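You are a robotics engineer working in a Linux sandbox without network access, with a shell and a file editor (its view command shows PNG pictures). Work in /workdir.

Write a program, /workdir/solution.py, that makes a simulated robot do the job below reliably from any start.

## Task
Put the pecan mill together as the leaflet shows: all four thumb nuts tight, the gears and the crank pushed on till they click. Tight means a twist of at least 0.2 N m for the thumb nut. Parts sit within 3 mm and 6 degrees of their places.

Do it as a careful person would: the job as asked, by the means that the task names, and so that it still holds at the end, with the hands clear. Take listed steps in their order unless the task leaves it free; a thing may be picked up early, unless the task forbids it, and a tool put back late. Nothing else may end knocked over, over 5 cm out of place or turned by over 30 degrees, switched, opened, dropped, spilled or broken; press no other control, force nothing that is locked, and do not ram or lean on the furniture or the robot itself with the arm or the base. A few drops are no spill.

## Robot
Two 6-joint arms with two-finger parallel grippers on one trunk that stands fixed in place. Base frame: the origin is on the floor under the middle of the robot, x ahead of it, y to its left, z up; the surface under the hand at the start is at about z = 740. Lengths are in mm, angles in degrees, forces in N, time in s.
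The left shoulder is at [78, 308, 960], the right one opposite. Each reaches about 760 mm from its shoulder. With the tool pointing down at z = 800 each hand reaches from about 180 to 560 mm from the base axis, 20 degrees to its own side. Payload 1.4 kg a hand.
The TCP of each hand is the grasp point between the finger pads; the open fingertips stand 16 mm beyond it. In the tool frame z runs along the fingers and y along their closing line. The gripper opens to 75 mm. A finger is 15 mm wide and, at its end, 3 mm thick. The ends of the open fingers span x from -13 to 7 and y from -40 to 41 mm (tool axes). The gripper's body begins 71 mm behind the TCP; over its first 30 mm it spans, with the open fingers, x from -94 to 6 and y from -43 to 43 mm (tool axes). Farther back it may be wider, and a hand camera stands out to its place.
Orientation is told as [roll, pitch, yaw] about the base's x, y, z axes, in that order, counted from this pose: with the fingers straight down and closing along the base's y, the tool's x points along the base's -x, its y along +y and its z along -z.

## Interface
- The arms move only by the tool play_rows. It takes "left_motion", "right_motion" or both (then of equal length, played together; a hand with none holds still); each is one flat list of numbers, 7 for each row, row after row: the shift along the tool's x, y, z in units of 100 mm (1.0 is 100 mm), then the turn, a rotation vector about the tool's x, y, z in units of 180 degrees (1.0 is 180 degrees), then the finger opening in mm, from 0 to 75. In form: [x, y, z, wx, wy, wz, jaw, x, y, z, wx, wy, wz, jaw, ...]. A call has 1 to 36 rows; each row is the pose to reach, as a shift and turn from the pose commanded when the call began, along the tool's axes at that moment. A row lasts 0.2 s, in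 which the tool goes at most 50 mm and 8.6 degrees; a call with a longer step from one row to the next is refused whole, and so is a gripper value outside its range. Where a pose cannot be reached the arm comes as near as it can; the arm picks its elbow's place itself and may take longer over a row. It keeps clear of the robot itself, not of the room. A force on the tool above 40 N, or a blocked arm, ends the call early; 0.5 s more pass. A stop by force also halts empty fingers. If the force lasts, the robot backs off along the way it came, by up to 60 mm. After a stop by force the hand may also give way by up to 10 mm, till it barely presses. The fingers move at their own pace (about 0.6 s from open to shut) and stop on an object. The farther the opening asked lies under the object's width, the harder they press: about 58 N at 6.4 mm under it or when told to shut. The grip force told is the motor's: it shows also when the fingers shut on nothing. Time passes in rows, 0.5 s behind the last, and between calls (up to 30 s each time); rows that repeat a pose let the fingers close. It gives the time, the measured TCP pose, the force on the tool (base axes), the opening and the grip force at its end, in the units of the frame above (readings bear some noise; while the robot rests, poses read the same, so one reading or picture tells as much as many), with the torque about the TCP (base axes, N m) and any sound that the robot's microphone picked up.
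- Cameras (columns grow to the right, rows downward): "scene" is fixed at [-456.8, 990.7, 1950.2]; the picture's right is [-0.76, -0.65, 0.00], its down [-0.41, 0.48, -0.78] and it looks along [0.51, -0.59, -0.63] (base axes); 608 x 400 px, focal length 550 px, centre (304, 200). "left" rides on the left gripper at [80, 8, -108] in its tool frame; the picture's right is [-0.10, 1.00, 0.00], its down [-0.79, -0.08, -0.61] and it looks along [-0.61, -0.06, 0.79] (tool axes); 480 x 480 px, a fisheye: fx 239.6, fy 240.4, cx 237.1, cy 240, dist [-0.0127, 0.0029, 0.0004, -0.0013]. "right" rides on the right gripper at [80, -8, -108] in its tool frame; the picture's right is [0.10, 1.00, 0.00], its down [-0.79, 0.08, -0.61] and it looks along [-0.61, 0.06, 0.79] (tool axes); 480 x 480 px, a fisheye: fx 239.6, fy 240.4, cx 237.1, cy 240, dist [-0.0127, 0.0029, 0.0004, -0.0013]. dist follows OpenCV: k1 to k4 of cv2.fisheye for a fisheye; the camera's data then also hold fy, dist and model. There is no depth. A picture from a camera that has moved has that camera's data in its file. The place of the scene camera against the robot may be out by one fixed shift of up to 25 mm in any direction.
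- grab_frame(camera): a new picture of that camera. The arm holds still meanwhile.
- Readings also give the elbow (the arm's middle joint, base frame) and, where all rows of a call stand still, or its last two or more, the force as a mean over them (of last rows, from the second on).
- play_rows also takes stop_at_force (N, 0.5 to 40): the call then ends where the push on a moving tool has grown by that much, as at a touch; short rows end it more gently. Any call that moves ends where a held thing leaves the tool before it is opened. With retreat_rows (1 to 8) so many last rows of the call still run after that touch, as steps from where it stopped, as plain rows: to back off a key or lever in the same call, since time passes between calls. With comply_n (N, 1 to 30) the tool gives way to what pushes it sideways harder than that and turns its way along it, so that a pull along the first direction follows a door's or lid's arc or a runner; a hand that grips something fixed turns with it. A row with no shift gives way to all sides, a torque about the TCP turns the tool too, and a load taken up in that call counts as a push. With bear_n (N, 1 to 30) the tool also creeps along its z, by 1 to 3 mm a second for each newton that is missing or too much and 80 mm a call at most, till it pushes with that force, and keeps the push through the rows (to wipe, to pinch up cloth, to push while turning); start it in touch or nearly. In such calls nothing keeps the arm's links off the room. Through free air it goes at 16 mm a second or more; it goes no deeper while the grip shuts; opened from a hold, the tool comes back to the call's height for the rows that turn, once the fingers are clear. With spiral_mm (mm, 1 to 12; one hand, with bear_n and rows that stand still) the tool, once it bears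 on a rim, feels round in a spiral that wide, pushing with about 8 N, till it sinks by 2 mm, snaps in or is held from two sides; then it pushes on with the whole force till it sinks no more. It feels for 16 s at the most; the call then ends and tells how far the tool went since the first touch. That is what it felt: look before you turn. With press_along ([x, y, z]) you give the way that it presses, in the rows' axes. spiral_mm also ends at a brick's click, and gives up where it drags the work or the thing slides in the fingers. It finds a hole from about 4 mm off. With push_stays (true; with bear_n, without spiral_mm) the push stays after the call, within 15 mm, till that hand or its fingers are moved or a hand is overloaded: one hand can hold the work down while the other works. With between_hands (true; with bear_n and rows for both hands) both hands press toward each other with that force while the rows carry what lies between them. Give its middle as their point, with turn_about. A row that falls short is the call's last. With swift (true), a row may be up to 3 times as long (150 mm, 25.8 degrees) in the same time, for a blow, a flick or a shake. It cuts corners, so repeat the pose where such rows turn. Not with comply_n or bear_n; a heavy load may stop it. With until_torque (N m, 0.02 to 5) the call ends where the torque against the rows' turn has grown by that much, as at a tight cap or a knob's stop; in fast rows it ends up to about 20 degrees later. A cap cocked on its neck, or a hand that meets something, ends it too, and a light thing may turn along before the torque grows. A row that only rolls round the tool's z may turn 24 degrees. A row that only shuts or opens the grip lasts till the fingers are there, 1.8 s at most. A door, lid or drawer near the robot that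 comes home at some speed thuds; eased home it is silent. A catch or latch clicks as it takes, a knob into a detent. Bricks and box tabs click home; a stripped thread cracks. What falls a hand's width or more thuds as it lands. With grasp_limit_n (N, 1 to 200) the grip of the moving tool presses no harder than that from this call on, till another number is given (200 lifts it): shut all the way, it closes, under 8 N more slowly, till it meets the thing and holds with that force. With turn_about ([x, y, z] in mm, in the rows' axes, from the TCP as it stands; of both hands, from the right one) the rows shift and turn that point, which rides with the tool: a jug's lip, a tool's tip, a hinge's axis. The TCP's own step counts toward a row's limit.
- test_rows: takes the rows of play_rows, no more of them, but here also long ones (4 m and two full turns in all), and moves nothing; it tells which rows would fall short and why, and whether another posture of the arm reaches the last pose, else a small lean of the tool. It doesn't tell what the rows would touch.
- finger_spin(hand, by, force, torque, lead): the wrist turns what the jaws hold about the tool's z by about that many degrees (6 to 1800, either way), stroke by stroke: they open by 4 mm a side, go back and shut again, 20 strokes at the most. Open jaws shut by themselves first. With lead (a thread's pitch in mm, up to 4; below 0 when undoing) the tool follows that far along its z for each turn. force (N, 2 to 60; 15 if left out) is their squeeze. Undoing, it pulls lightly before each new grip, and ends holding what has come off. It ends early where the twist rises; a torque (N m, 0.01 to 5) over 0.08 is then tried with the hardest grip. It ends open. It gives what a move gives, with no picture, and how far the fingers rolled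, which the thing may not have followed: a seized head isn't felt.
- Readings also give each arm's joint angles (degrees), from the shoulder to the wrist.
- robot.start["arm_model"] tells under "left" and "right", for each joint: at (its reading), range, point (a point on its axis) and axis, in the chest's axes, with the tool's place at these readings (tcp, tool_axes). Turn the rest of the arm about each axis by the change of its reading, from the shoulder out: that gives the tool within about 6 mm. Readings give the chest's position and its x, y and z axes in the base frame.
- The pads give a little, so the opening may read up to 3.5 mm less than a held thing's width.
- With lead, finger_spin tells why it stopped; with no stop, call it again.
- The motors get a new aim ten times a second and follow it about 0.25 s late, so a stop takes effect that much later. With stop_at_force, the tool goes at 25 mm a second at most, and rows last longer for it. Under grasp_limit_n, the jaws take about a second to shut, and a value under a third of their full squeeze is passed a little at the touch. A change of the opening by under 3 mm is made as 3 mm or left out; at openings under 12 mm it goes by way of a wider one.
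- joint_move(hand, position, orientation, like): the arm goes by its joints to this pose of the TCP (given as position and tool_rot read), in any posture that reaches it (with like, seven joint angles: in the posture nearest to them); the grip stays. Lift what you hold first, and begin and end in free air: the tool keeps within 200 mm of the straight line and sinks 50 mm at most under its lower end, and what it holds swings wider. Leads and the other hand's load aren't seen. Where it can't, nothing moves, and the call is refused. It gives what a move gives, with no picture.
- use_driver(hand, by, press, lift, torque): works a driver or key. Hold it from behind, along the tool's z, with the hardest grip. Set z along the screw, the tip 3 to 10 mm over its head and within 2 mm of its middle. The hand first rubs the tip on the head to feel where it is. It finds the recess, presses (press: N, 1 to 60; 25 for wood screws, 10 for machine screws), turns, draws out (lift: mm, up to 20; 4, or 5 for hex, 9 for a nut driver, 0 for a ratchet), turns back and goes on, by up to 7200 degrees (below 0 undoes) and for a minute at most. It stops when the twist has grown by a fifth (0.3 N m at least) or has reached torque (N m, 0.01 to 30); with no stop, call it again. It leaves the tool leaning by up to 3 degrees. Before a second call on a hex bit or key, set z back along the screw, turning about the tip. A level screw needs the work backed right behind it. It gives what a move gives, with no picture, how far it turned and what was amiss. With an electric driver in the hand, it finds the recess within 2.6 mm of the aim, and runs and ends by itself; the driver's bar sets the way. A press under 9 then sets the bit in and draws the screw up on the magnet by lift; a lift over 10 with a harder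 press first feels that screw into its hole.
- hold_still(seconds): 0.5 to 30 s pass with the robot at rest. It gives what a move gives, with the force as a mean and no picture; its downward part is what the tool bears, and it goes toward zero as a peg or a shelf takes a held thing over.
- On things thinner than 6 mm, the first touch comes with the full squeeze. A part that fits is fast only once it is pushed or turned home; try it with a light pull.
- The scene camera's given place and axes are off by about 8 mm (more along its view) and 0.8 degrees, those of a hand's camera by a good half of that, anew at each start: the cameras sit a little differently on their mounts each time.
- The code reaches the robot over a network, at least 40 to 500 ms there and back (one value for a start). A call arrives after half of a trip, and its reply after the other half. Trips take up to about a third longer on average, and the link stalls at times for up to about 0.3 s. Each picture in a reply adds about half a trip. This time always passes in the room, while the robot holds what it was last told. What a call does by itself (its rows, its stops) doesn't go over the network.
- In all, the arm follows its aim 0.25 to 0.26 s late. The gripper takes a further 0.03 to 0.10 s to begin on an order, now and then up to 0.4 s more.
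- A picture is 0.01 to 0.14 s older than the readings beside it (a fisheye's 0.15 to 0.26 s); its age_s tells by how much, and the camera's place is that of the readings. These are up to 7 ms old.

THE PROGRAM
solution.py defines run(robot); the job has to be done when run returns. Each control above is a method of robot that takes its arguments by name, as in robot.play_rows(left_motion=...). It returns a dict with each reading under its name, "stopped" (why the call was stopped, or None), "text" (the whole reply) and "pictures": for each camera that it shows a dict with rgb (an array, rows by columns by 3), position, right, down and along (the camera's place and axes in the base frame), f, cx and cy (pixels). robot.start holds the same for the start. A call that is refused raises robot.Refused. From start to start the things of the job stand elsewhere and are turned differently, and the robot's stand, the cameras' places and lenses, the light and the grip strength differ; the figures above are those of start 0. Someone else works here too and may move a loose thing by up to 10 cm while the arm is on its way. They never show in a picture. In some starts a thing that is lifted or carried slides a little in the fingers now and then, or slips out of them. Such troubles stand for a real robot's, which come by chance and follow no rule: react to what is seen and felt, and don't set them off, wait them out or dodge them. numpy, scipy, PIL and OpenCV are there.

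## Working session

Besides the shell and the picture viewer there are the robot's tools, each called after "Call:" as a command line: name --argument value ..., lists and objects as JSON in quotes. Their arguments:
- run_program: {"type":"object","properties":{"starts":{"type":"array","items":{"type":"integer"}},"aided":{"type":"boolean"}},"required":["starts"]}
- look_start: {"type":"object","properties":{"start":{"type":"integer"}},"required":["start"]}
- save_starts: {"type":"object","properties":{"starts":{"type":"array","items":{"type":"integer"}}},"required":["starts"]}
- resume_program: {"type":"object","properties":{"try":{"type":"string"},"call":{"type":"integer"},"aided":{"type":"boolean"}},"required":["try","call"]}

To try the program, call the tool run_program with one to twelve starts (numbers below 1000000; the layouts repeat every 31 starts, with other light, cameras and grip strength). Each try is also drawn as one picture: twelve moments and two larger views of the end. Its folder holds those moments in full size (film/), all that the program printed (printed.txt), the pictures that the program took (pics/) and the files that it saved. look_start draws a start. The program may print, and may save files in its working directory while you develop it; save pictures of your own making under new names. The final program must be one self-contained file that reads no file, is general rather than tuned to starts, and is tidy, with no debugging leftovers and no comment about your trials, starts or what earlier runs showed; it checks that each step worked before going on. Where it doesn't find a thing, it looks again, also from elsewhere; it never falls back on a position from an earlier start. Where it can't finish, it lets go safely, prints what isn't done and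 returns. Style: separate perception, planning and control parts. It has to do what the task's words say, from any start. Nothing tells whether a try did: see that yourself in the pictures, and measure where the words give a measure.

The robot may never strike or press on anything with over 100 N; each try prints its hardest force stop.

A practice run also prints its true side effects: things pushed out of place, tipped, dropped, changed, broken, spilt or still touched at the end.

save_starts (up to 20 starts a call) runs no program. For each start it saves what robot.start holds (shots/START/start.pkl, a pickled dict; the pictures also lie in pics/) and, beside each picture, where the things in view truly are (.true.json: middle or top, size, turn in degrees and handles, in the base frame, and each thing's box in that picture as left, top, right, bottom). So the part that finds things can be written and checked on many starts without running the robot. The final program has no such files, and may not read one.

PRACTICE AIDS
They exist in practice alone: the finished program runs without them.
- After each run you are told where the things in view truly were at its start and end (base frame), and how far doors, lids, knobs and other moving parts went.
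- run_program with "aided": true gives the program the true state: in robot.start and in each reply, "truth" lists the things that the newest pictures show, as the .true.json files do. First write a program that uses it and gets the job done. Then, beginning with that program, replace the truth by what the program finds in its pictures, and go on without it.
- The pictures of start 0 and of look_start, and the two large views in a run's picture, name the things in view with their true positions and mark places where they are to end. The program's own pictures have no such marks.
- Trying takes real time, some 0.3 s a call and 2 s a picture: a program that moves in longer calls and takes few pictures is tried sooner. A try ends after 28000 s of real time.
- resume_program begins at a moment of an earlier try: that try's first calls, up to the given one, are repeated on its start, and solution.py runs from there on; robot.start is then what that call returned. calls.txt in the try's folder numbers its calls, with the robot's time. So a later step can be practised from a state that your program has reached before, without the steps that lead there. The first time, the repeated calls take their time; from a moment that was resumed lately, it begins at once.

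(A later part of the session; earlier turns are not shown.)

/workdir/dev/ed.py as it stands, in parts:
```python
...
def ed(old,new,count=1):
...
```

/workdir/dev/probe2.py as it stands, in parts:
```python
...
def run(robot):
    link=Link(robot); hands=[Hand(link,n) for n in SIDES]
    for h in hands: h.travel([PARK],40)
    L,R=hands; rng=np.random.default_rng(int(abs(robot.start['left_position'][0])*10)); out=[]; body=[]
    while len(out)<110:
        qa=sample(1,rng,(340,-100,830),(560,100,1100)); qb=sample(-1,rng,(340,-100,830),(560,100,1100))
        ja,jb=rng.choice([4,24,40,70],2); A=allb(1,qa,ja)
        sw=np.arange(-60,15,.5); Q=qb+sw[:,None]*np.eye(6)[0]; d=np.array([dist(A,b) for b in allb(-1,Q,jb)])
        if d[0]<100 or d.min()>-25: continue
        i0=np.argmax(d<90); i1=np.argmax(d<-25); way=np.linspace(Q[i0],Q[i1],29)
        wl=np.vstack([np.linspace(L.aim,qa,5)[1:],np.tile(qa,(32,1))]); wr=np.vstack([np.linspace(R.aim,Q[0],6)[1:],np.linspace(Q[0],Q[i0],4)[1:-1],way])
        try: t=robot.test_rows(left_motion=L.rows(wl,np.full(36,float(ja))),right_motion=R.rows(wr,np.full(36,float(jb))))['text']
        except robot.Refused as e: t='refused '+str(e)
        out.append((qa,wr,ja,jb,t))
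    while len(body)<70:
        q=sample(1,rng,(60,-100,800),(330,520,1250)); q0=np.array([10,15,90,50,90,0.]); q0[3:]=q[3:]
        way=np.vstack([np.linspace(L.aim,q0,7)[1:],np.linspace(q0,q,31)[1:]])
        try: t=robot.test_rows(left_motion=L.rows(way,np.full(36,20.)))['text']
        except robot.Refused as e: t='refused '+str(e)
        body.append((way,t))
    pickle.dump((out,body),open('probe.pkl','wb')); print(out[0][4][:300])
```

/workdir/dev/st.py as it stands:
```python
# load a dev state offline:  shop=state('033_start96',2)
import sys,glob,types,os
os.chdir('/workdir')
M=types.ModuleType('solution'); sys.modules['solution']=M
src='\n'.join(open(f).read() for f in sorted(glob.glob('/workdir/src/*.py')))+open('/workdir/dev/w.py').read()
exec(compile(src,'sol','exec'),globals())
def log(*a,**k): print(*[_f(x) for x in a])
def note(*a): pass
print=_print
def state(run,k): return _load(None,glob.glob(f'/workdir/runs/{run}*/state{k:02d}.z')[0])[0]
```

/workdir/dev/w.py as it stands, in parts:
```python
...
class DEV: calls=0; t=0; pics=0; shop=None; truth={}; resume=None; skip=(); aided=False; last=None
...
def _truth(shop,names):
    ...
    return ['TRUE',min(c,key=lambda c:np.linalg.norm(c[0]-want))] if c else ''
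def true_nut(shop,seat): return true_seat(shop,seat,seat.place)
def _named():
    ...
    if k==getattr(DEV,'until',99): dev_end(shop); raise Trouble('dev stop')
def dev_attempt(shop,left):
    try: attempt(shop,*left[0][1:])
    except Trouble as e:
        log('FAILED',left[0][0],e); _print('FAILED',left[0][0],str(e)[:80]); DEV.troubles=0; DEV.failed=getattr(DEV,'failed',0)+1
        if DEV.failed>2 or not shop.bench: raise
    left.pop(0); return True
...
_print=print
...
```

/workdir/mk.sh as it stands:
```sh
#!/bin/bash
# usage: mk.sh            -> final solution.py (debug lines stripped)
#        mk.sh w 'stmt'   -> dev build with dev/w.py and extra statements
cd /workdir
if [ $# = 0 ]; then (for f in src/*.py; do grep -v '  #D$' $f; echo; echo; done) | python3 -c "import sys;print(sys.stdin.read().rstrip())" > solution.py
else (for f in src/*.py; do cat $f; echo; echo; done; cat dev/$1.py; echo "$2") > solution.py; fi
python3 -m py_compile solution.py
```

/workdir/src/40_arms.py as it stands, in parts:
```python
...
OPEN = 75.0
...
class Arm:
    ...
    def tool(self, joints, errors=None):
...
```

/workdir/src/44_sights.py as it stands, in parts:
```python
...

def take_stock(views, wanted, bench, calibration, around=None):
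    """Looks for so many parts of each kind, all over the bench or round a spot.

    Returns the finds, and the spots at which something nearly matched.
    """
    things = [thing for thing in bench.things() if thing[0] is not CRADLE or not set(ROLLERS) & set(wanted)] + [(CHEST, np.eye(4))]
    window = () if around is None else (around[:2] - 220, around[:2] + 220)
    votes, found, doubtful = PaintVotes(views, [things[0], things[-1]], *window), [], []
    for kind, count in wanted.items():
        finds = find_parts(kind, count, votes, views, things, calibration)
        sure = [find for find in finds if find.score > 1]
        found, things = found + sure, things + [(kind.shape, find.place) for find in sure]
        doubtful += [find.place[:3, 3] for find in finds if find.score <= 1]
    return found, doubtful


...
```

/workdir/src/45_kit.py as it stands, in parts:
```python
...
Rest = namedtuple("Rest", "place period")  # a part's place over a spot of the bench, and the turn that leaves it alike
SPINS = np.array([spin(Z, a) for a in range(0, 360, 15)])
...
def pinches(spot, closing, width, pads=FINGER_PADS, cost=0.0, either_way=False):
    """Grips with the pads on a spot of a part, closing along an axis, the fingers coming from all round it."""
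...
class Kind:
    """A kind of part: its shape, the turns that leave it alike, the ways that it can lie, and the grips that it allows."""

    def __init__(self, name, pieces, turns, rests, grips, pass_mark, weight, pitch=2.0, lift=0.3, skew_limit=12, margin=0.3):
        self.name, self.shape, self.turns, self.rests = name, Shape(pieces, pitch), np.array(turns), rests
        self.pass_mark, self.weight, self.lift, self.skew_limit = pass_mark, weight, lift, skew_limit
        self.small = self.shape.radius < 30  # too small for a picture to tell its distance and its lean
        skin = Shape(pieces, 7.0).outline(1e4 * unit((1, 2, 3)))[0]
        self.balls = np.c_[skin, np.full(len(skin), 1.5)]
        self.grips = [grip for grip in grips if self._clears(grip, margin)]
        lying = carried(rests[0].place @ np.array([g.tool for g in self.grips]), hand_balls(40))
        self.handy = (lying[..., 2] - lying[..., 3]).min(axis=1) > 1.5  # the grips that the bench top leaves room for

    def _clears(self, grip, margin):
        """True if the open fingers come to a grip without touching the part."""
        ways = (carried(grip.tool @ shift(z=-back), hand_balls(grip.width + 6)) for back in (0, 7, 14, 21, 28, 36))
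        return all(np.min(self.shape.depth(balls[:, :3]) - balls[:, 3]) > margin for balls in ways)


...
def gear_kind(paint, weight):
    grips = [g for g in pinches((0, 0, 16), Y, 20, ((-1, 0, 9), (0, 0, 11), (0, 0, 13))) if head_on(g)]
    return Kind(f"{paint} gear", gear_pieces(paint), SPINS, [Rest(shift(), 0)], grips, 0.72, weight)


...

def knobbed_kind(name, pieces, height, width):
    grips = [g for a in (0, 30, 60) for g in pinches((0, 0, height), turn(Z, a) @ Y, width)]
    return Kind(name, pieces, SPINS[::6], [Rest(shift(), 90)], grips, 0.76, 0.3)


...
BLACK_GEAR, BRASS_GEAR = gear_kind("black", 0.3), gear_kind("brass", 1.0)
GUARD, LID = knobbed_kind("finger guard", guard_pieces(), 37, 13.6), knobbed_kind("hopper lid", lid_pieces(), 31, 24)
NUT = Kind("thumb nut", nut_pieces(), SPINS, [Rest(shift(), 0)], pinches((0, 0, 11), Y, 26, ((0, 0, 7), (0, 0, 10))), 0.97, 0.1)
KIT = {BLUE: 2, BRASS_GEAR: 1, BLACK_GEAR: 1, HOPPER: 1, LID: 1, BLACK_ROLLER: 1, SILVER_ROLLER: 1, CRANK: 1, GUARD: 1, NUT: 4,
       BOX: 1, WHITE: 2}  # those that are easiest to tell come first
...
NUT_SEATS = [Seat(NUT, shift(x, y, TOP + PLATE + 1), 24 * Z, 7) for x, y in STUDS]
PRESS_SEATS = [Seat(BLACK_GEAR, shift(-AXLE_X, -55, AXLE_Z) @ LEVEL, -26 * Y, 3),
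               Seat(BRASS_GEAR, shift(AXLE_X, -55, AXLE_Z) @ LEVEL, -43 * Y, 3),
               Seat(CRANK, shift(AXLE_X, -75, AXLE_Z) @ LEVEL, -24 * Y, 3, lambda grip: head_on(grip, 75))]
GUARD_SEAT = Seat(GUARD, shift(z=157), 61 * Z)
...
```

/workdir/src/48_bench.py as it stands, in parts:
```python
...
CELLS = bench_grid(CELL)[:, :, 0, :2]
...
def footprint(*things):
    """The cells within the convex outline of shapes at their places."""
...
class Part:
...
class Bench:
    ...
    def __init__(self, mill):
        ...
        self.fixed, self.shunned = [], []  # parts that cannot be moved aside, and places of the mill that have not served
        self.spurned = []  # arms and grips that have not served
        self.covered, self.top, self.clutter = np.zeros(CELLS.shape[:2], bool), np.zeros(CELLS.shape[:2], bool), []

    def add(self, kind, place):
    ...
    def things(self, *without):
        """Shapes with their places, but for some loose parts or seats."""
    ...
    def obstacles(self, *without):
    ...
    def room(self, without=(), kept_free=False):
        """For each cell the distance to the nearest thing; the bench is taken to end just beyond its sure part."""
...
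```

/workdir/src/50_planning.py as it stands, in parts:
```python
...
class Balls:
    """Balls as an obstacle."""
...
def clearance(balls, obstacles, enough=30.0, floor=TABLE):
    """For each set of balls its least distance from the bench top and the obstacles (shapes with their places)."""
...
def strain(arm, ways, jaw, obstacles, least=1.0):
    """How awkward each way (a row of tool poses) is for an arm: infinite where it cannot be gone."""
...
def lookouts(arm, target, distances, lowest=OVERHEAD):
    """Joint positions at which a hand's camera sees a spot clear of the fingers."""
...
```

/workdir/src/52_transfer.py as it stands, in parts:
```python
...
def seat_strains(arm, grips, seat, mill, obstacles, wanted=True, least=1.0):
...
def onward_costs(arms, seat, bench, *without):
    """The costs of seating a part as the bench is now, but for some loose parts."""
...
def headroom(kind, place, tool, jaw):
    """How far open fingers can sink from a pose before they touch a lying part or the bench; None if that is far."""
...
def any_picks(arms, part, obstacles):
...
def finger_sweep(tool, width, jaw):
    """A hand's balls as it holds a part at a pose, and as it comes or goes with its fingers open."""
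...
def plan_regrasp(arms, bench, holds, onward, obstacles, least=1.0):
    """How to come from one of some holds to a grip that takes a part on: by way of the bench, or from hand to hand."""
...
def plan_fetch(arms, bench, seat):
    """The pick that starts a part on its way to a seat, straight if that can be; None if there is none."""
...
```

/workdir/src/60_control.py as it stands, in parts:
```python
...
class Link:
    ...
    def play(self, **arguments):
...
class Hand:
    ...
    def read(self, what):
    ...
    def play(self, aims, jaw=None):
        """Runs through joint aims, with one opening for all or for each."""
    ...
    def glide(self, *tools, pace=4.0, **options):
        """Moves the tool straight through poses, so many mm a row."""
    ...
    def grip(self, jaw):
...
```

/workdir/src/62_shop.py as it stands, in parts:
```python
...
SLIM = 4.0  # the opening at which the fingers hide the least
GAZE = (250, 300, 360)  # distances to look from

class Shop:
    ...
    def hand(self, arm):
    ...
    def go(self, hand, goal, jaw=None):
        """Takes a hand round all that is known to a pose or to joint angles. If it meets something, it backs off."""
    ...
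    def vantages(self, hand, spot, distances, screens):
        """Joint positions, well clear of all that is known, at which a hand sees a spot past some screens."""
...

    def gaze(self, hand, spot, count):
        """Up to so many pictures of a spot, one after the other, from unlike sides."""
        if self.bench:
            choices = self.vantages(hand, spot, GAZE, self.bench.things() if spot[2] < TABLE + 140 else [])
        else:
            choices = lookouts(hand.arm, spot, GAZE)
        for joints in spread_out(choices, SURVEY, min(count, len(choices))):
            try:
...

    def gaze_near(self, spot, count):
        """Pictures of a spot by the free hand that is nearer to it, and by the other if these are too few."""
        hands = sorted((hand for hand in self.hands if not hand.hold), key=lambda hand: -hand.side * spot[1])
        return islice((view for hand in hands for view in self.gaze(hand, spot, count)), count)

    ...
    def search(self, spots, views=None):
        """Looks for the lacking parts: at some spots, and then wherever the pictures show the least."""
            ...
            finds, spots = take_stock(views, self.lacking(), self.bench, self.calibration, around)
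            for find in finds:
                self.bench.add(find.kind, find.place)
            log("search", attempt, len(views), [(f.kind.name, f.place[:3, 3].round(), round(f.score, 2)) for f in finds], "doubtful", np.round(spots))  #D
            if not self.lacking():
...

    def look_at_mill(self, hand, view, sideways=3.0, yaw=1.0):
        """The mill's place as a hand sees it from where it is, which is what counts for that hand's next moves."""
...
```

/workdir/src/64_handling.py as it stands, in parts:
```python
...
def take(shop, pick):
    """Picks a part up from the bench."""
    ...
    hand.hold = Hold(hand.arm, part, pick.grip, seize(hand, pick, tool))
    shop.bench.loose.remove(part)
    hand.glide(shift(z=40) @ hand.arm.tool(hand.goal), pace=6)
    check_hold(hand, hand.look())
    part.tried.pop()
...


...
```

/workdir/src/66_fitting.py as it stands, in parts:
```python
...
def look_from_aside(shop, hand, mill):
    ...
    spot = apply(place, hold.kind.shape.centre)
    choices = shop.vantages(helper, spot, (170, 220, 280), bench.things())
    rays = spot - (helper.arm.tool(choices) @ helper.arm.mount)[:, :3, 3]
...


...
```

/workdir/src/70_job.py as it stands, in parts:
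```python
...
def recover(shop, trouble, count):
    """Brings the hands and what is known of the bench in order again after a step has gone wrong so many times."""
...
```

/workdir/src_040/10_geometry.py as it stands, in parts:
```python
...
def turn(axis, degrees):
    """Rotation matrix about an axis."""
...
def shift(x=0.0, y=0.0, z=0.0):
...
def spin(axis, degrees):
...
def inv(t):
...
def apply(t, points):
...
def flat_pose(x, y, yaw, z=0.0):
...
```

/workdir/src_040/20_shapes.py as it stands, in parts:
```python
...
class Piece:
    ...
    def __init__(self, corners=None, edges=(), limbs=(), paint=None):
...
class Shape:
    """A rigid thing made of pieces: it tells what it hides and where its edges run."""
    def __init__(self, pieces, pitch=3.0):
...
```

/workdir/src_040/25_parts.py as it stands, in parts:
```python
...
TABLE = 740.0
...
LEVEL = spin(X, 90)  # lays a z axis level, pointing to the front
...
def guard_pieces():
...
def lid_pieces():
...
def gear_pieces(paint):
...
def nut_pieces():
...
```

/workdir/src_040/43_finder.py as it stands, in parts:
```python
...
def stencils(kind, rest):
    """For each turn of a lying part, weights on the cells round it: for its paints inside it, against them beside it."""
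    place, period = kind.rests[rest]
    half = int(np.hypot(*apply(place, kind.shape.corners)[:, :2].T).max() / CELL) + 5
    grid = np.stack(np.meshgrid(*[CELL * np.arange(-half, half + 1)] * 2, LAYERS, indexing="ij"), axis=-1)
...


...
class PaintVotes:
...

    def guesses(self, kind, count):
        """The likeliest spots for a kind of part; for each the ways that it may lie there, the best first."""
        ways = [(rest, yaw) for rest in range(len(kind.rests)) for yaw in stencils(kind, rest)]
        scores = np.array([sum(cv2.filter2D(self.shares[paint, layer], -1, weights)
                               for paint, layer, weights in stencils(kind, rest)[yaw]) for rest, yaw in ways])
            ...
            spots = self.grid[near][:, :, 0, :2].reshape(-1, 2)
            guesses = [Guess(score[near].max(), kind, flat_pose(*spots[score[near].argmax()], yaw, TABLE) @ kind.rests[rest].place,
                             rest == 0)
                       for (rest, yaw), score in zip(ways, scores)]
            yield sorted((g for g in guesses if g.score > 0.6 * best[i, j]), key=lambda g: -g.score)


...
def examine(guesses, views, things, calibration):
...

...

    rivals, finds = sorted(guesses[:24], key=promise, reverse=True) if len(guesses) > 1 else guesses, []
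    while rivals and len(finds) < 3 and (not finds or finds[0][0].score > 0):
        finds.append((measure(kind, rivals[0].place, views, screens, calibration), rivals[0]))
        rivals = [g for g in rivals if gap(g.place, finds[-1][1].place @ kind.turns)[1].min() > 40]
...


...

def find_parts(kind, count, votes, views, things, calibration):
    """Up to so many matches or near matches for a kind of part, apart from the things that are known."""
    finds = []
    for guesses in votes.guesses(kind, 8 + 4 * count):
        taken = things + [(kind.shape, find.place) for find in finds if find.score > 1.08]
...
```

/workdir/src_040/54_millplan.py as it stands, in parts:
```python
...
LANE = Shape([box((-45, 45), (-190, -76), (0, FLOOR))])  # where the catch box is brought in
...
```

```bash
cd /workdir; cat > /tmp/e5.py <<'EOF'
exec(open('/workdir/dev/ed.py').read())
ed('''    def __init__(self, name, pieces, turns, rests, grips, pass_mark, weight, pitch=2.0, lift=0.3, skew_limit=12, margin=0.3):
        self.name, self.shape, self.turns, self.rests = name, Shape(pieces, pitch), np.array(turns), rests
''','''    def __init__(self, name, pieces, turns, rests, grips, pass_mark, weight, pitch=2.0, lift=0.3, skew_limit=12, margin=0.3, tips=()):
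        self.name, self.shape, self.turns, self.rests = name, Shape(pieces, pitch), np.array(turns), rests
        self.tumbles = [self._tipped(angle) for angle in tips]  # the ways that it may lie after a fall
''')
ed('''    def _clears(self''','''    def _tipped(self, angle):
        place = spin(X, angle) @ shift(*-self.shape.centre)
        return Rest(shift(z=-apply(place, self.shape.corners)[:, 2].min()) @ place, 360 * (angle < 180))

    def _clears(self''')
ed('''    return Kind(f"{paint} gear", gear_pieces(paint), SPINS, [Rest(shift(), 0)], grips, 0.72, weight)''',
'''    grips += [g for g in pinches((0, 0, 4.5), Y, 42, ((0, 0, 10),), 2) if g.tool[2, 2] > 0.1]
    return Kind(f"{paint} gear", gear_pieces(paint), SPINS, [Rest(shift(), 0)], grips, 0.72, weight, tips=(90, 134, 180))''')
ed('''def knobbed_kind(name, pieces, height, width):''','''def knobbed_kind(name, pieces, height, width, tips=()):''')
ed('''[Rest(shift(), 90)], grips, 0.76, 0.3)''','''[Rest(shift(), 90)], grips, 0.76, 0.3, tips=tips)''')
ed('''GUARD, LID = knobbed_kind("finger guard", guard_pieces(), 37, 13.6), knobbed_kind("hopper lid", lid_pieces(), 31, 24)
NUT = Kind("thumb nut", nut_pieces(), SPINS, [Rest(shift(), 0)], pinches((0, 0, 11), Y, 26, ((0, 0, 7), (0, 0, 10))), 0.97, 0.1)
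''','''GUARD = knobbed_kind("finger guard", guard_pieces(), 37, 13.6, (114,))
LID = knobbed_kind("hopper lid", lid_pieces(), 31, 24)
NUT = Kind("thumb nut", nut_pieces(), SPINS, [Rest(shift(), 0)], pinches((0, 0, 11), Y, 26, ((0, 0, 7), (0, 0, 10))), 0.97, 0.1,
           tips=(35, 90, 180))
''')
ed('''@ LEVEL, -26 * Y, 3),''','''@ LEVEL, -26 * Y, 3, head_on),''')
ed('''@ LEVEL, -43 * Y, 3),''','''@ LEVEL, -43 * Y, 3, head_on),''')
ed('''    place, period = kind.rests[rest]
''','''    place, period = (kind.rests + kind.tumbles)[rest]
''')
ed('''    def guesses(self, kind, count):
        """The likeliest spots for a kind of part; for each the ways that it may lie there, the best first."""
        ways = [(rest, yaw) for rest in range(len(kind.rests)) for yaw in stencils(kind, rest)]
''','''    def guesses(self, kind, count, fallen):
        """The likeliest spots for a kind of part; for each the ways that it may lie there, the best first."""
        rests = kind.rests + kind.tumbles * fallen
        ways = [(rest, yaw) for rest in range(len(rests)) for yaw in stencils(kind, rest)]
''')
ed('''yaw, TABLE) @ kind.rests[rest].place,
                             rest == 0)
''','''yaw, TABLE) @ rests[rest].place, rest == 0)
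''')
ed('''    rivals, finds = sorted(guesses[:24], key=promise, reverse=True) if len(guesses) > 1 else guesses, []
    while rivals and len(finds) < 3 and (not finds or finds[0][0].score > 0):
''','''    rivals, finds = sorted(guesses[:60 if kind.small else 24], key=promise, reverse=True) if len(guesses) > 1 else guesses, []
    while rivals and len(finds) < (7 if kind.small else 3) and (not finds or finds[0][0].score > 0):
''')
ed('''def find_parts(kind, count, votes, views, things, calibration):''','''def find_parts(kind, count, fallen, votes, views, things, calibration):''')
ed('''votes.guesses(kind, 8 + 4 * count):''','''votes.guesses(kind, 8 + 4 * count, fallen):''')
ed('''find_parts(kind, count, votes,''','''find_parts(kind, count, kind in bench.handled, votes,''')
ed('''        self.spurned = []  # arms and grips that have not served
''','''        self.spurned, self.handled = [], set()  # arms and grips that have not served, and kinds that may have fallen
''')
ed('''    shop.bench.loose.remove(part)
    hand.glide(shift(z=40)''','''    shop.bench.loose.remove(part)
    shop.bench.handled.add(part.kind)
    hand.glide(shift(z=40)''')
ed('''GAZE = (250, 300, 360)  # distances to look from''','''GAZE, CLOSE = (250, 300, 360), (170, 220, 280)  # distances to look from''')
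ed('spot, (170, 220, 280), bench.things())','spot, CLOSE, bench.things())')
ed('''    def gaze(self, hand, spot, count):''','''    def gaze(self, hand, spot, count, distances=GAZE):''')
ed('''self.vantages(hand, spot, GAZE, self''','''self.vantages(hand, spot, distances, self''')
ed('''lookouts(hand.arm, spot, GAZE)''','''lookouts(hand.arm, spot, distances)''')
ed('''    def gaze_near(self, spot, count):''','''    def gaze_near(self, spot, count, distances=GAZE):''')
ed('''self.gaze(hand, spot, count)), count)''','''self.gaze(hand, spot, count, distances)), count)''')
ed('''            for find in finds:
                self.bench.add(find.kind, find.place)
            log("search"''','''            for find in finds:
                self.bench.add(find.kind, self.inspect(find) if find.kind.tumbles and find.kind in self.bench.handled else find.place)
            log("search"''')
ed('''    def look_at_mill(self''','''    def inspect(self, find):
        """The place of a found part by pictures from close by, which tell better how it lies."""
        spot = apply(find.place, find.kind.shape.centre)
        views = list(self.gaze_near(spot, 5, CLOSE))
        finds = take_stock(views, {find.kind: 1}, self.bench, self.calibration, spot, 70)[0] if len(views) > 2 else []
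        log("  inspect", len(views), [(f.place[:3, 3], f.place[:3, 2] * 10, round(f.score, 2)) for f in [find, *finds]], true_all(self, find.kind))  #D
        for view in views[:3]: note(view, "inspect", ((finds or [find])[0].kind.shape, inv(view.camera) @ (finds or [find])[0].place, [view.hand]))  #D
        return (finds or [find])[0].place

    def look_at_mill(self''')
ed('''def take_stock(views, wanted, bench, calibration, around=None):''','''def take_stock(views, wanted, bench, calibration, around=None, reach=220):''')
ed('''(around[:2] - 220, around[:2] + 220)''','''(around[:2] - reach, around[:2] + reach)''')
ed('''def true_nut(''','''def true_all(shop,kind): return [(t['centre'],t['yaw'],t['tilt']) for t in _truth(shop,[kind.name])]
def true_nut(''')
EOF
python3 /tmp/e5.py; grep -n "def barrel" -A16 src/20_shapes.py; cat > /tmp/k.py <<'EOF'
exec(open('/workdir/dev/st.py').read())
for k in (NUT,BLACK_GEAR,GUARD): print(k.name,len(k.grips),[(r.place[:3,3].round(1),r.period) for r in k.tumbles])
shop=state('040_start119',11); b=shop.bench; b.spurned=[]; b.handled=set(); arms=shop.arms
for p in b.loose: p.tried=[]
for seat in (NUT_SEATS[0],NUT_SEATS[3],PRESS_SEATS[0],GUARD_SEAT):
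    kind=seat.kind; old=[p for p in b.loose if p.kind is kind]; b.loose=[p for p in b.loose if p.kind is not kind]
    spot=old[0].place[:2,3] if old else (380,-221)
    for r in kind.tumbles:
        for yaw in (0,100,200):
            part=Part(kind,flat_pose(*spot,yaw,TABLE)@r.place); b.loose.append(part); t=time.time(); hold=plan_fetch(arms,b,seat); out=f'{kind.name} tilt {np.degrees(np.arccos(r.place[2,2])):.0f} yaw {yaw}:'
            b.loose.remove(part)
            if not hold: print(out,'NONE',round(time.time()-t)); continue
            out+=f' room {headroom(kind,hold.place,hold.place@hold.grip.tool,hold.grip.width+10)}'
            for j in range(3):
                out+=f' grip {np.degrees(np.arccos(-hold.grip.tool[2,2])):.0f}'
                if seat.serves(hold.grip) and seat_strains(hold.arm,[hold.grip],seat,b.mill,b.obstacles()).min()<np.inf: out+=' seats'; break
                put=plan_regrasp(arms,b,[hold._replace(cost=0)],onward_costs(arms,seat,b),b.obstacles())
                out+=f' {"meet" if put.taker else "lay"} {put.cost:.1f}'
                if not put.taker: break
                hold=put.taker._replace(part=part)
            print(out,round(time.time()-t),flush=True)
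            if not r.period: break
    b.loose+=old
EOF
timeout 550 python3 /tmp/k.py
```

```text
48:def barrel(radius, zs, centre=(0, 0), top_radius=None, rims=(True, True)):
49-    """A cylinder or a cone's stump along z."""
50-    radii = (radius, radius if top_radius is None else top_radius)
51-    count = int(np.clip(3 * max(radii), 12, 48))
52-    edges = [e for r, z, rim in zip(radii, zs, rims) if rim for e in line(circle(r, z, count, centre)).edges]
53-    rungs = max(1, round(abs(zs[1] - zs[0]) / 3))
54-    slope = (radii[1] - radii[0]) / (zs[1] - zs[0])
55-    limbs = [(*centre, zs[0] + (zs[1] - zs[0]) * s, 0, 0, 1, radii[0] + (radii[1] - radii[0]) * s, slope)
56-             for s in (np.arange(rungs) + 0.5) / rungs]
57-    return Piece(np.vstack([circle(r, z, 12, centre)[:-1] for r, z in zip(radii, zs)]), edges, limbs)
58-
59-
60-class Shape:
61-    """A rigid thing made of pieces: it tells what it hides and where its edges run."""
62-
63-    def __init__(self, pieces, pitch=3.0):
64-        self.pieces = pieces
thumb nut 72 [(array([0. , 4.9, 3.4]), 360), (array([ 0. ,  8.5, 13.1]), 360), (array([ 0.,  0., 17.]), 0)]
black gear 31 [(array([ 0. , 10. , 18.9]), 360), (array([ 0. ,  7.2, 21.2]), 360), (array([ 0.,  0., 20.]), 0)]
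finger guard 130 [(array([ 0. , 20.3, 24.5]), 360)]
thumb nut tilt 35 yaw 0: room 4.0 grip 40 seats 0
thumb nut tilt 35 yaw 100: room 5.5 grip 80 seats 0
thumb nut tilt 35 yaw 200: room 5.5 grip 80 seats 1
thumb nut tilt 90 yaw 0: room 6.5 grip 60 seats 0
thumb nut tilt 90 yaw 100: room 2.5 grip 90 seats 0
thumb nut tilt 90 yaw 200: room 2.5 grip 90 seats 0
thumb nut tilt 180 yaw 0: NONE 2
thumb nut tilt 180 yaw 100: NONE 2
thumb nut tilt 180 yaw 200: NONE 2
thumb nut tilt 35 yaw 0: room 4.0 grip 30 seats 1
thumb nut tilt 35 yaw 100: room 5.5 grip 70 seats 1
thumb nut tilt 35 yaw 200: room 6.0 grip 60 seats 1
thumb nut tilt 90 yaw 0: room 5.5 grip 60 seats 1
thumb nut tilt 90 yaw 100: NONE 53
thumb nut tilt 90 yaw 200: room 2.0 grip 80 seats 1
thumb nut tilt 180 yaw 0: NONE 2
thumb nut tilt 180 yaw 100: NONE 2
thumb nut tilt 180 yaw 200: NONE 3
black gear tilt 90 yaw 0: room None grip 100 meet 3.7 grip 30 seats 1
black gear tilt 90 yaw 100: room None grip 100 meet 4.3 grip 20 seats 1
black gear tilt 90 yaw 200: room None grip 100 meet 3.7 grip 30 seats 1
black gear tilt 134 yaw 0: room 12.0 grip 120 meet 3.8 grip 30 seats 1
black gear tilt 134 yaw 100: room None grip 140 meet 3.7 grip 30 seats 1
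black gear tilt 134 yaw 200: room 12.0 grip 140 meet 3.8 grip 30 seats 1
black gear tilt 180 yaw 0: room 10.0 grip 180 meet 4.4 grip 30 seats 1
finger guard tilt 114 yaw 0: NONE 21
finger guard tilt 114 yaw 100: NONE 19
finger guard tilt 114 yaw 200: NONE 20
```

```bash
cd /workdir; cat > /tmp/e6.py <<'EOF'
exec(open('/workdir/dev/ed.py').read())
ed('''def knobbed_kind(name, pieces, height, width, tips=()):
    grips = [g for a in (0, 30, 60) for g in pinches((0, 0, height), turn(Z, a) @ Y, width)]
    return Kind(name, pieces, SPINS[::6], [Rest(shift(), 90)], grips, 0.76, 0.3, tips=tips)
''','''def knob_grips(height, width):
    return [g for a in (0, 30, 60) for g in pinches((0, 0, height), turn(Z, a) @ Y, width)]


def guard_kind():
    grips = knob_grips(37, 13.6) + [g for g in pinches((0, 21, 2), Z, 4, ((0, 0, 9),), 2, True) if g.tool[1, 2] < -0.6]
    return Kind("finger guard", guard_pieces(), SPINS[::6], [Rest(shift(), 90)], grips, 0.76, 0.3, tips=(114,))


def nut_kind():
    grips = pinches((0, 0, 11), Y, 26, ((0, 0, 7), (0, 0, 10)))
    grips += [g for g in pinches((0, 0, 11), Y, 26, ((0, 0, 12),), 1) if g.tool[2, 2] > 0.5]
    return Kind("thumb nut", nut_pieces(), SPINS, [Rest(shift(), 0)], grips, 0.97, 0.1, tips=(35, 90, 180))
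''')
s=open('/workdir/src/45_kit.py').read(); a=s.index('GUARD = knobbed_kind'); b=s.index('KIT = {')
open('/workdir/src/45_kit.py','w').write(s[:a]+'''GUARD, NUT = guard_kind(), nut_kind()
LID = Kind("hopper lid", lid_pieces(), SPINS[::6], [Rest(shift(), 90)], knob_grips(31, 24), 0.76, 0.3)
'''+s[b:])
EOF
python3 /tmp/e6.py; cat >> /tmp/k.py <<'EOF'
g=NUT.grips
for a in (g[-6],g[19]):
  giving=np.vstack(finger_sweep(a.tool,a.width,a.width+8))
  print(np.degrees(np.arccos(-a.tool[2,2])),[max(clearance(finger_sweep(t@q.tool,26,40),[(Balls(giving),np.eye(4))],floor=-np.inf).min() for t in SPINS[::2]).round(1) for q in g[:72:3]])
EOF
sed -i 's/for seat in (NUT_SEATS\[0\],NUT_SEATS\[3\],PRESS_SEATS\[0\],GUARD_SEAT)/for seat in (NUT_SEATS[3],GUARD_SEAT)/; s/for yaw in (0,100,200)/for yaw in (100,200)/' /tmp/k.py; timeout 550 python3 /tmp/k.py; cat /tmp/p4.out
```

```text
thumb nut 83 [(array([0. , 4.9, 3.4]), 360), (array([ 0. ,  8.5, 13.1]), 360), (array([ 0.,  0., 17.]), 0)]
black gear 31 [(array([ 0. , 10. , 18.9]), 360), (array([ 0. ,  7.2, 21.2]), 360), (array([ 0.,  0., 20.]), 0)]
finger guard 152 [(array([ 0. , 20.3, 24.5]), 360)]
thumb nut tilt 35 yaw 100: room 5.5 grip 70 seats 1
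thumb nut tilt 35 yaw 200: room 6.0 grip 60 seats 1
thumb nut tilt 90 yaw 100: NONE 61
thumb nut tilt 90 yaw 200: room 2.0 grip 80 seats 1
thumb nut tilt 180 yaw 100: room 2.5 grip 180 meet 4.9 grip 40 seats 3
finger guard tilt 114 yaw 100: room 11.5 grip 90 meet 2.8 grip 30 seats 2
finger guard tilt 114 yaw 200: room 12.0 grip 90 meet 4.2 grip 40 seats 2
129.99999999995384 [np.float64(-18.6), np.float64(-5.1), np.float64(-11.3), np.float64(-2.6), np.float64(-2.2), np.float64(-2.0), np.float64(-2.1), np.float64(-2.0), np.float64(-2.1), np.float64(-1.3), np.float64(1.3), np.float64(1.6), np.float64(-1.7), np.float64(-1.4), np.float64(-2.3), np.float64(-2.4), np.float64(-2.1), np.float64(-2.2), np.float64(-2.6), np.float64(-2.3), np.float64(-2.3), np.float64(-2.4), np.float64(-14.1), np.float64(-25.6)]
90.00000000009003 [np.float64(-2.0), np.float64(-1.9), np.float64(-2.2), np.float64(-2.4), np.float64(-2.2), np.float64(-2.0), np.float64(-2.0), np.float64(-2.2), np.float64(-2.2), np.float64(-2.5), np.float64(-2.5), np.float64(-2.8), np.float64(-3.8), np.float64(-2.5), np.float64(-2.2), np.float64(-2.6), np.float64(-1.9), np.float64(-2.3), np.float64(-2.1), np.float64(-1.8), np.float64(-2.1), np.float64(-1.9), np.float64(1.4), np.float64(1.9)]
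```

```bash
cd /workdir; cat > /tmp/e7.py <<'EOF'
exec(open('/workdir/dev/ed.py').read())
ed('''    k=DEV.n-len(left); log('STEP\'''','''    if DEV.n-len(left)==2 and getattr(DEV,'drops',0) and int(abs(sum(shop.link.robot.start['left_position']))*10)%DEV.drops==0: dev_drops(shop)
    k=DEV.n-len(left); log('STEP\'''')
ed('''def dev_attempt(''','''def dev_drops(shop):
    b=shop.bench; _print('DROPTEST')
    for kind in (NUT,BLACK_GEAR,GUARD,NUT):
        try:
            cand=[(any_picks(shop.arms,p,b.obstacles(p)+b.clutter),p) for p in b.loose if p.kind is kind and p.place[2,2]>.99]
            holds=min((h for h,p in cand if h),key=lambda h:h[0].cost,default=None)
            if not holds: continue
            hand=take(shop,holds[0]); room=b.room([],footprint((LANE,b.mill))); ok=(CELLS[...,0]>300)&(CELLS[...,0]<560)&(abs(CELLS[...,1]-250*hand.side)<220)
            spot=CELLS[np.unravel_index((room*ok).argmax(),room.shape)]
            T=np.array([flat_pose(*spot,y,TABLE+95)@spin(X,a)@hand.hold.grip.tool for a in (110,80,60) for y in range(0,360,20)])
            s=strain(hand.arm,T[:,None],OPEN,b.obstacles()+b.clutter,8)+np.arange(len(T))//18*3
            if s.min()<np.inf: shop.go(hand,T[s.argmin()])
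            log('DROP',kind.name,spot,s.argmin()//18); hand.grip(hand.width+15); hand.hold=None; hand.play([hand.aim]*8); log('  fell',true_all(shop,kind))
            shop.search([hand.tool[:3,3]])
        except Trouble as e:
            log('DROPTROUBLE',e)
            with suppress(Trouble): recover(shop,e,1)
def dev_attempt(''')
EOF
python3 /tmp/e7.py; ./mk.sh w 'DEV.limit=4800; DEV.patience=30; DEV.drops=4'; python3 dev/names.py; sleep 420; cat /tmp/p4.out
```

```text
undefined set()
unused {None, 'persistent_id', '_', 'forget', '_Shop', 'persistent_load', 'truth'}
64 -30>(380 100 -30) aside(box 16 6.4) strand(crank 0 inf) [6 4/4] strand2(crank 0 inf) re(box) re(white) picks0 on1.3 RAKE(white [164. 321.] 1 4.5 [75.  0.] [-0.81  0.   -0.59]) picks0 on1.5 RAKE(crank [151.  92.] 1 4.3 [38. 65.] [-0.35 -0.61 -0.71]) re(crank 9.2) hard(crank 7.1) b0 crank70/25 t73
65 -88>(480 -100 -90) aside(crank 8 7.2) aside(nut 17 3.9) aside(hopper 15 2.1) [6 8/8] re(white) re(white) meet(black roller) meet(silver roller) re(blue) hard(nut 5.2) b48 b54 crank40/43 t57
66 176>(380 0 -180) aside(blue 19 2.1) aside(white 22 3.9) [6 10/10] re(box) meet(black roller) meet(silver roller) re(brass gear) re(crank) crank50/34 t40
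67 160>(400 125 -165) [6 11/11] re(box) re(white) re(crank) crank40/23 t37
68 178>(480 100 -90) aside(box 12 7.6) aside(white 21 5.5) [18 10/21] [None 0/12] blocker(blue 19 3.3) re(box) re(white) blocker(blue 13 4.0) meet(black roller) blocker(blue 16 5.7) blocker(blue 15 5.9) meet(silver roller) meet(silver roller) hard(silver roller 6.8) re(nut) b59 crank40/37 t50
69 179>(420 175 -180) aside(box 17 7.9) aside(blue 16 3.4) aside(white 9 7.0) strand(nut 4 5.7) [6 7/7] re(box) meet(black roller) meet(black roller) meet(silver roller) meet(silver roller) re(nut) re(black gear) re(crank) crank50/27 hard(finger guard 5.5) t44
70 -80>(480 75 -90) aside(crank 19 5.9) aside(brass gear 12 4.5) [18 11/11] re(white) meet(black roller) meet(silver roller) meet(silver roller) b59 b54 crank30/42 t64
71 1>(480 -100 -90) aside(nut 20 3.7) aside(hopper 12 3.4) aside(hopper lid 20 0.6) [18 18/18] hard(box 5.2) re(white) meet(black roller) meet(silver roller) re(blue) b35 b54 crank50/35 t31
72 12>(420 200 45) aside(nut 18 2.5) [6 9/9] re(box) meet(black roller) meet(black roller) meet(silver roller) re(blue) re(crank) crank50/18 t46
73 -77>(480 -50 -105) aside(white 19 4.9) aside(blue 20 4.5) [6 7/7] meet(black roller) meet(silver roller) s35 re(crank) crank40/45 t35
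74 -163>(480 125 -90) aside(nut 14 3.6) [6 12/12] re(white) re(white) meet(black roller) meet(silver roller) meet(silver roller) b58 b54 crank20/27 re(finger guard) t38
75 -92>(480 100 -90) aside(black gear 14 3.8) strand(nut 0 inf) [6 3/3] strand2(nut 2 5.8) re(box) meet(black roller) meet(silver roller) meet(silver roller) crank50/43 t34
76 1>(420 -75 -45) aside(black gear 1 4.1) aside(nut 5 4.5) [6 7/7] re(white) re(white) meet(black roller) s25 re(crank) crank40/37 t32
77 -89>(480 75 -90) aside(box 21 2.9) aside(blue 20 3.8) aside(finger guard 23 1.2) aside(black gear 18 3.8) [6 6/6] re(white) re(white) meet(black roller) meet(silver roller) meet(silver roller) hard(nut 5.6) crank40/32 t37
78 100>(480 100 -90) aside(box 20 6.9) [18 8/21] [6 14/14] blocker(nut 13 4.1) re(box 20.3) blocker(white 13 8.2) FAIL2(box) re(white) re(white) meet(black roller) meet(silver roller) meet(silver roller) re(crank) crank40/38 t68
79 -92>(480 125 -90) aside(hopper 17 1.0) [6 5/5] re(box) b57 b54 re(crank) crank40/41 t28
80 -86>(480 100 -90) aside(nut 19 3.3) [6 5/5] re(white) re(crank) crank40/38 t31
81 -95>(480 -125 -90) aside(hopper 15 1.3) aside(crank 16 7.1) aside(nut 17 3.5) aside(nut 16 3.8) aside(nut 20 3.6) [18 13/13] re(white) meet(black roller) meet(silver roller) re(blue) b34 b44 crank40/47 t38
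82 -83>(480 125 -90) aside(silver roller 4 3.3) [6 6/6] re(box) meet(black roller) b56 crank50/50 re(finger guard) t29
83 2>(380 125 0) [6 4/4] re(blue) re(nut) re(crank) crank40/44 t31
84 5>(480 125 -90) aside(crank 7 8.1) [18 13/13] meet(black roller) meet(silver roller) meet(silver roller) re(blue) hard(blue 9.2) picks0 on1.0 RAKE(nut [ 748. -149.] -1 0.9 [-39. -22.] [ 0.85  0.23 -0.47]) hard(nut 5.8) b56 crank40/42 t45
85 -99>(480 -50 -105) [6 5/5] re(white) re(white) meet(black roller) meet(silver roller) s35 re(crank) crank40/36 t30
86 -7>(480 125 -90) aside(box 18 3.1) aside(nut 19 3.3) [18 14/14] re(white) meet(black roller) meet(silver roller) meet(silver roller) hard(blue 6.0) crank40/41 t40
87 -77>(480 -125 -90) aside(brass gear 14 5.2) aside(nut 15 3.6) strand(black gear 2 7.5) [6 10/10] re(white) meet(black roller) meet(silver roller) re(blue) re(blue) b34 b53 re(crank) crank40/48 t42
88 178>(460 -175 -60) aside(black gear 13 4.5) aside(hopper 14 inf) aside(finger guard 22 0.7) aside(nut 17 3.2) strand(hopper 14 inf) [18 24/31] [6 8/8] strand2(hopper 0 inf) re(box) re(white) re(white) meet(black roller) meet(silver roller) re(blue) picks0 on0.4 FAIL(hopper) s30 re(brass gear) re(crank) crank40/37 t42
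89 -92>(420 100 -135) aside(brass gear 16 4.4) [6 9/9] re(box) re(white) s25 re(crank) crank40/35 t37
90 -90>(480 -75 -90) aside(hopper 19 0.9) [6 6/6] re(box) re(white) re(blue) hard(blue 5.5) b55 re(crank) crank40/40 t34
91 -94>(480 100 -90) aside(nut 17 3.5) [6 3/3] meet(black roller) meet(silver roller) meet(silver roller) b59 hard(crank 6.0) crank70/8 re(finger guard) t34
92 -76>(480 100 -90) aside(white 21 4.7) [6 6/6] meet(black roller) meet(silver roller 6.0) meet(silver roller) b59 re(crank) crank40/37 t37
93 -91>(480 -50 -105) aside(nut 16 4.3) strand(nut 0 inf) [6 6/6] strand2(nut 0 inf) re(white) re(white) meet(black roller) re(blue) s35 picks0 on1.0 RAKE(nut [660.  22.] 1 1.9 [ 0. 45.] [ 0.57 -0.57 -0.59]) hard(crank 5.5) crank70/6 t40
94 89>(420 -175 -180) aside(black gear 17 2.0) aside(hopper 12 1.1) aside(crank 12 9.8) aside(finger guard 22 0.7) aside(nut 16 3.3) aside(white 19 7.0) [18 19/24] [6 6/6] re(white) re(white) meet(black roller) meet(silver roller) meet(blue) hard(blue 5.1) re(brass gear) hard(crank 6.1) b28 crank60/7 t39
```

```bash
cd /workdir; cat src/54_millplan.py; sed -n '1,/^def f(n)/p' dev/p3.py
```

```text
# ---------------------------------------------------------------- planning: where the mill should stand

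Shove = namedtuple("Shove", "way in_the_way kept_free")
BASE = Shape([box((-100, 100), (-76, 64), (0, FLOOR))])
LANE = Shape([box((-45, 45), (-190, -76), (0, FLOOR))])  # where the catch box is brought in
HARD_SEATS = [*WHITE_SEATS, *ROLLER_SEATS, *PRESS_SEATS, BOX_PUSH, BOX_START, *BLUE_SEATS, *NUT_SEATS]


def first_seat(kind):
    return BOX_START if kind is BOX else next(seat for seat in LEAFLET if seat.kind is kind)


def within_reach(arms, mill, limit, done):
    """True if the hands get at all seats but those that are done, with some room to spare before the chest."""
    def obstacles(seat):
        return [(ROBOT, shift(x=10))] + before(seat, mill)[1:]

    done = [*done, BOX_START, BOX_PUSH] if BOX_SEAT in done else done
    return (all(seat_costs(arms, seat, mill, obstacles(seat))[:, seat.kind.handy | (seat.kind is CRANK)].min()
                - grip_costs(seat.kind)[seat.serving].min() < limit for seat in HARD_SEATS if seat not in done)
            and all(plan_sweep(arms, seat, mill, obstacles(seat)).arm for seat in NUT_SEATS if PRESS_SEATS[0] not in done))


def stranded(arms, bench, mill):
    """The loose parts that the mill, standing at a place, will keep the hands from when their turn comes."""
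    return [part for part in bench.loose if gap(part.place, mill)[0] < 300
            and not any_picks(arms, part, before(first_seat(part.kind), mill) + bench.cradles)]


def plan_aside(arms, bench, holds, mill, kept_free, least=1.0):
    """Where to lay a part that must not stay where it is, with the mill to stand at a place."""
    part = holds[0].part
    seat = first_seat(part.kind)
    onward = np.minimum(seat_costs(arms, seat, mill, before(seat, mill)), np.where(part.kind.handy, 6, np.inf))
    room = bench.room([part], kept_free)
    for clutter in (bench.clutter, []):
        obstacles = bench.obstacles(part) + before(seat, mill)[1:] + clutter
        put = plan_rest(arms, part.kind, holds, onward, room, (part.place[:2, 3] + (380, 0)) / 2, obstacles, least)
        if put.hold:
            return put
    return NO_PUT


def stretch(mills):
    """By how much the mill stands too far from the shoulders, or its front too near the chest, at a rough count."""
    seats = np.array([(mills @ seat.place)[:, :2, 3] for seat in WHITE_SEATS + ROLLER_SEATS])
    far = np.min([np.linalg.norm(seats - arm_base(side)[:2], axis=-1) for side in SIGNS], axis=0).max(axis=0)
    spans = np.array([[(mills @ seat.place)[:, :2, 3] - arm_base(side)[:2] for seat in NUT_SEATS] for side in SIGNS])
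    behind = np.sum(unit(spans) * mills[:, :2, 0], axis=-1) * np.sign(STUDS)[:, :1]
    nuts = (np.linalg.norm(spans, axis=-1) - np.interp(behind, (-0.5, 0, 0.5), (600, 545, 475))).min(axis=0).max(axis=0)
    front = (mills @ shift(y=-300))[:, 0, 3]
    return np.max([far - 525, nuts, 150 - front, 0.3 * (front - 640), 350 - mills[:, 0, 3]], axis=0)


def flat_ways(start, goal):
    """Ways over the bench between two places: shifting and turning at once, or one after the other."""
    step, angle = goal[:3, 3] - start[:3, 3], wrap(yaw_of(goal) - yaw_of(start))
    shares = np.linspace(0, 1, int(np.linalg.norm(step) / 20 + abs(angle) / 10) + 2)
    late, early = np.clip(2 * shares - 1, 0, 1), np.clip(2 * shares, 0, 1)
    for shifts, turns in ((shares, shares), (early, late), (late, early)):
        way = np.tile(start, (len(shares), 1, 1))
        way[:, :3, 3] += shifts[:, None] * step
        way[:, :3, :3] = Rotation.from_rotvec(np.radians(angle * turns)[:, None] * Z).as_matrix() @ start[:3, :3]
        yield way


def flat_distance(shape, places, points):
    """For each place of an oblong shape, the distance of points on the bench from it."""
    local = (points - places[:, None, :2, 3]) @ places[:, :2, :2]
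    return np.maximum(shape.corners[:, :2].min(0) - local, local - shape.corners[:, :2].max(0)).max(axis=-1)


def shoves(bench, goals, covered):
    """For each goal of the mill that nothing fixed bars, the cheapest way there with the parts that lie in it."""
    barred = np.any([footprint(cradle) for cradle in bench.cradles] + [covered], axis=0)
    brink = distance_transform_edt(~bench.top) > 24 / CELL
    rims = [cells & ~cv2.erode(np.uint8(cells), np.ones((3, 3))).astype(bool) for cells in (barred, brink)]
    groups = [CELLS[rim][::2] for rim in rims] + [apply(part.place, part.kind.balls[::8, :3])[:, :2] for part in bench.loose]
    points, owner = np.vstack(groups), np.repeat(np.arange(len(groups)), [len(group) for group in groups])
    near = np.linalg.norm(points - bench.mill[:2, 3], axis=1) < 480
    points, owner = points[near], owner[near]
    needed = np.minimum(12, flat_distance(BASE, bench.mill[None], points)[0] - 2)
    in_lane = ~np.isin(owner, [1] + [2 + k for k, part in enumerate(bench.loose) if part.kind is BOX])
    for index, goal in enumerate(goals):
        lane = set(owner[in_lane & (flat_distance(LANE, goal[None], points)[0] < np.where(owner, 6, -6))])
        options = []
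        for way in flat_ways(bench.mill, goal) if 0 not in lane else ():
            hit = lane | set(owner[flat_distance(BASE, way, points).min(axis=0) < needed])
            if not hit & ({0, 1} | {2 + k for k, part in enumerate(bench.loose) if part in bench.fixed}):
                options.append((index, way, [bench.loose[k - 2] for k in hit]))
        if options:
            yield min(options, key=lambda option: len(option[2]))


def shove_along(way, in_the_way):
    swept = [footprint((BASE, a), (BASE, b)) for a, b in zip(way, way[1:])] + [footprint((LANE, way[-1]))]
    return Shove(way, in_the_way, np.any(swept, axis=0))


def plan_shove(arms, bench, goal=None):
    """A way for the mill to where the hands reach all its seats, to an earlier goal if it can be; it may also stay."""
    if goal is not None:
        far, wide = gap(bench.mill, goal)
        there = far < 14 and wide < 6 and within_reach(arms, bench.mill, 3.5 if far > 6 or wide > 3 else 8, bench.seated)
        for covered in (bench.covered, bench.covered & False):
            for _, way, in_the_way in shoves(bench, np.array([bench.mill, goal][not there:]), covered):
                return shove_along(way, in_the_way)
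    goals = np.array([bench.mill] + [flat_pose(x, y, yaw, TABLE) for x in range(360, 580, 20) for y in range(-200, 220, 25)
                                     for yaw in range(-225, 50, 15)])
    far, wide = gap(bench.mill, goals)
    costs = (far + wide > 0) + far / 150 + wide / 60 + np.maximum(stretch(goals) + 20, 0) / 20
    costs += sum(5 * (np.add(*gap(place, goals) * np.array([[1], [2]])) < 60) for place in bench.shunned)
    order = np.argsort(np.where(stretch(goals) < 0, costs, np.inf))[:1100]
    for covered, limit in ((bench.covered, 2.4), (bench.covered, 5), (bench.covered & False, 5)):
        options = sorted(shoves(bench, goals[order], covered), key=lambda option: costs[order[option[0]]] + 0.8 * len(option[2]))
        for _, way, in_the_way in options[:20]:
            if within_reach(arms, way[-1], limit, bench.seated) and (
                    limit > 3 or not any(part.kind in ROLLERS for part in stranded(arms, bench, way[-1]))):
                return shove_along(way, in_the_way)
    return None


def plan_drag(arms, bench, way, clutter):
    """The arm and the grip that take the mill the farthest along a way, and how many of its places that covers."""
    best, obstacles = (np.inf, None, None, 0), [(ROBOT, np.eye(4))] + bench.things(*bench.seated)[1:] + clutter
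    tools = np.array([grip.tool for grip in MILL.grips])
    tipping = max(abs(unit((inv(a) @ b)[:3, 3])[1]) for a, b in zip(way, way[1:])) * (tools[:, 2, 3] - 112) / 8
    for arm in arms:
        costs = strain(arm, backed(way[0] @ tools, (0, 20, 50)), 30, bench.obstacles() + clutter) + grip_costs(MILL)
        for count in range(2, len(way) + 1):
            step = np.concatenate([(way[count - 2] @ tools)[:, None], backed(way[count - 1] @ tools, (0, 45))], axis=1)
            costs = np.maximum(costs, strain(arm, step, 30, obstacles, 4.0) + grip_costs(MILL))
            rating = (costs + tipping).min() - 10 * count / len(way)
            if rating < best[0]:
                best = rating, arm, MILL.grips[(costs + tipping).argmin()], count
    return best[1:]
exec(open('/workdir/dev/dat.py').read())
K={k.name:k for k in KIT}
def bench_of(n):
    A,M,P,B=pickle.load(open(f'/workdir/data/full{n}.pkl','rb')); arms=[Arm(s,a[0]) for s,a in zip((1,-1),A)]
    for a,(mo,e) in zip(arms,A): a.errors=e
    b=Bench(M)
    for k,pl in P: b.add(K[k],pl)
    b.chart(B>.5); return arms,b
def chart(b,n,extra=None):
    im=np.full(b.top.shape+(3,),255,np.uint8); im[~b.top]=215; im[b.covered]=90; im[b.clutter[0][0].distance[:,:,3].repeat(2,0).repeat(2,1)<0]=0
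    if extra is not None: im[extra]=(150,255,150)
    for k,t in enumerate(b.things()): im[footprint(t)]=(0,0,255) if k==0 else (255,120,0)
    im=np.ascontiguousarray(im[::-1,::-1]); cv2.putText(im,str(n),(4,190),0,.5,(0,160,255),2); return im
def f(n):
```

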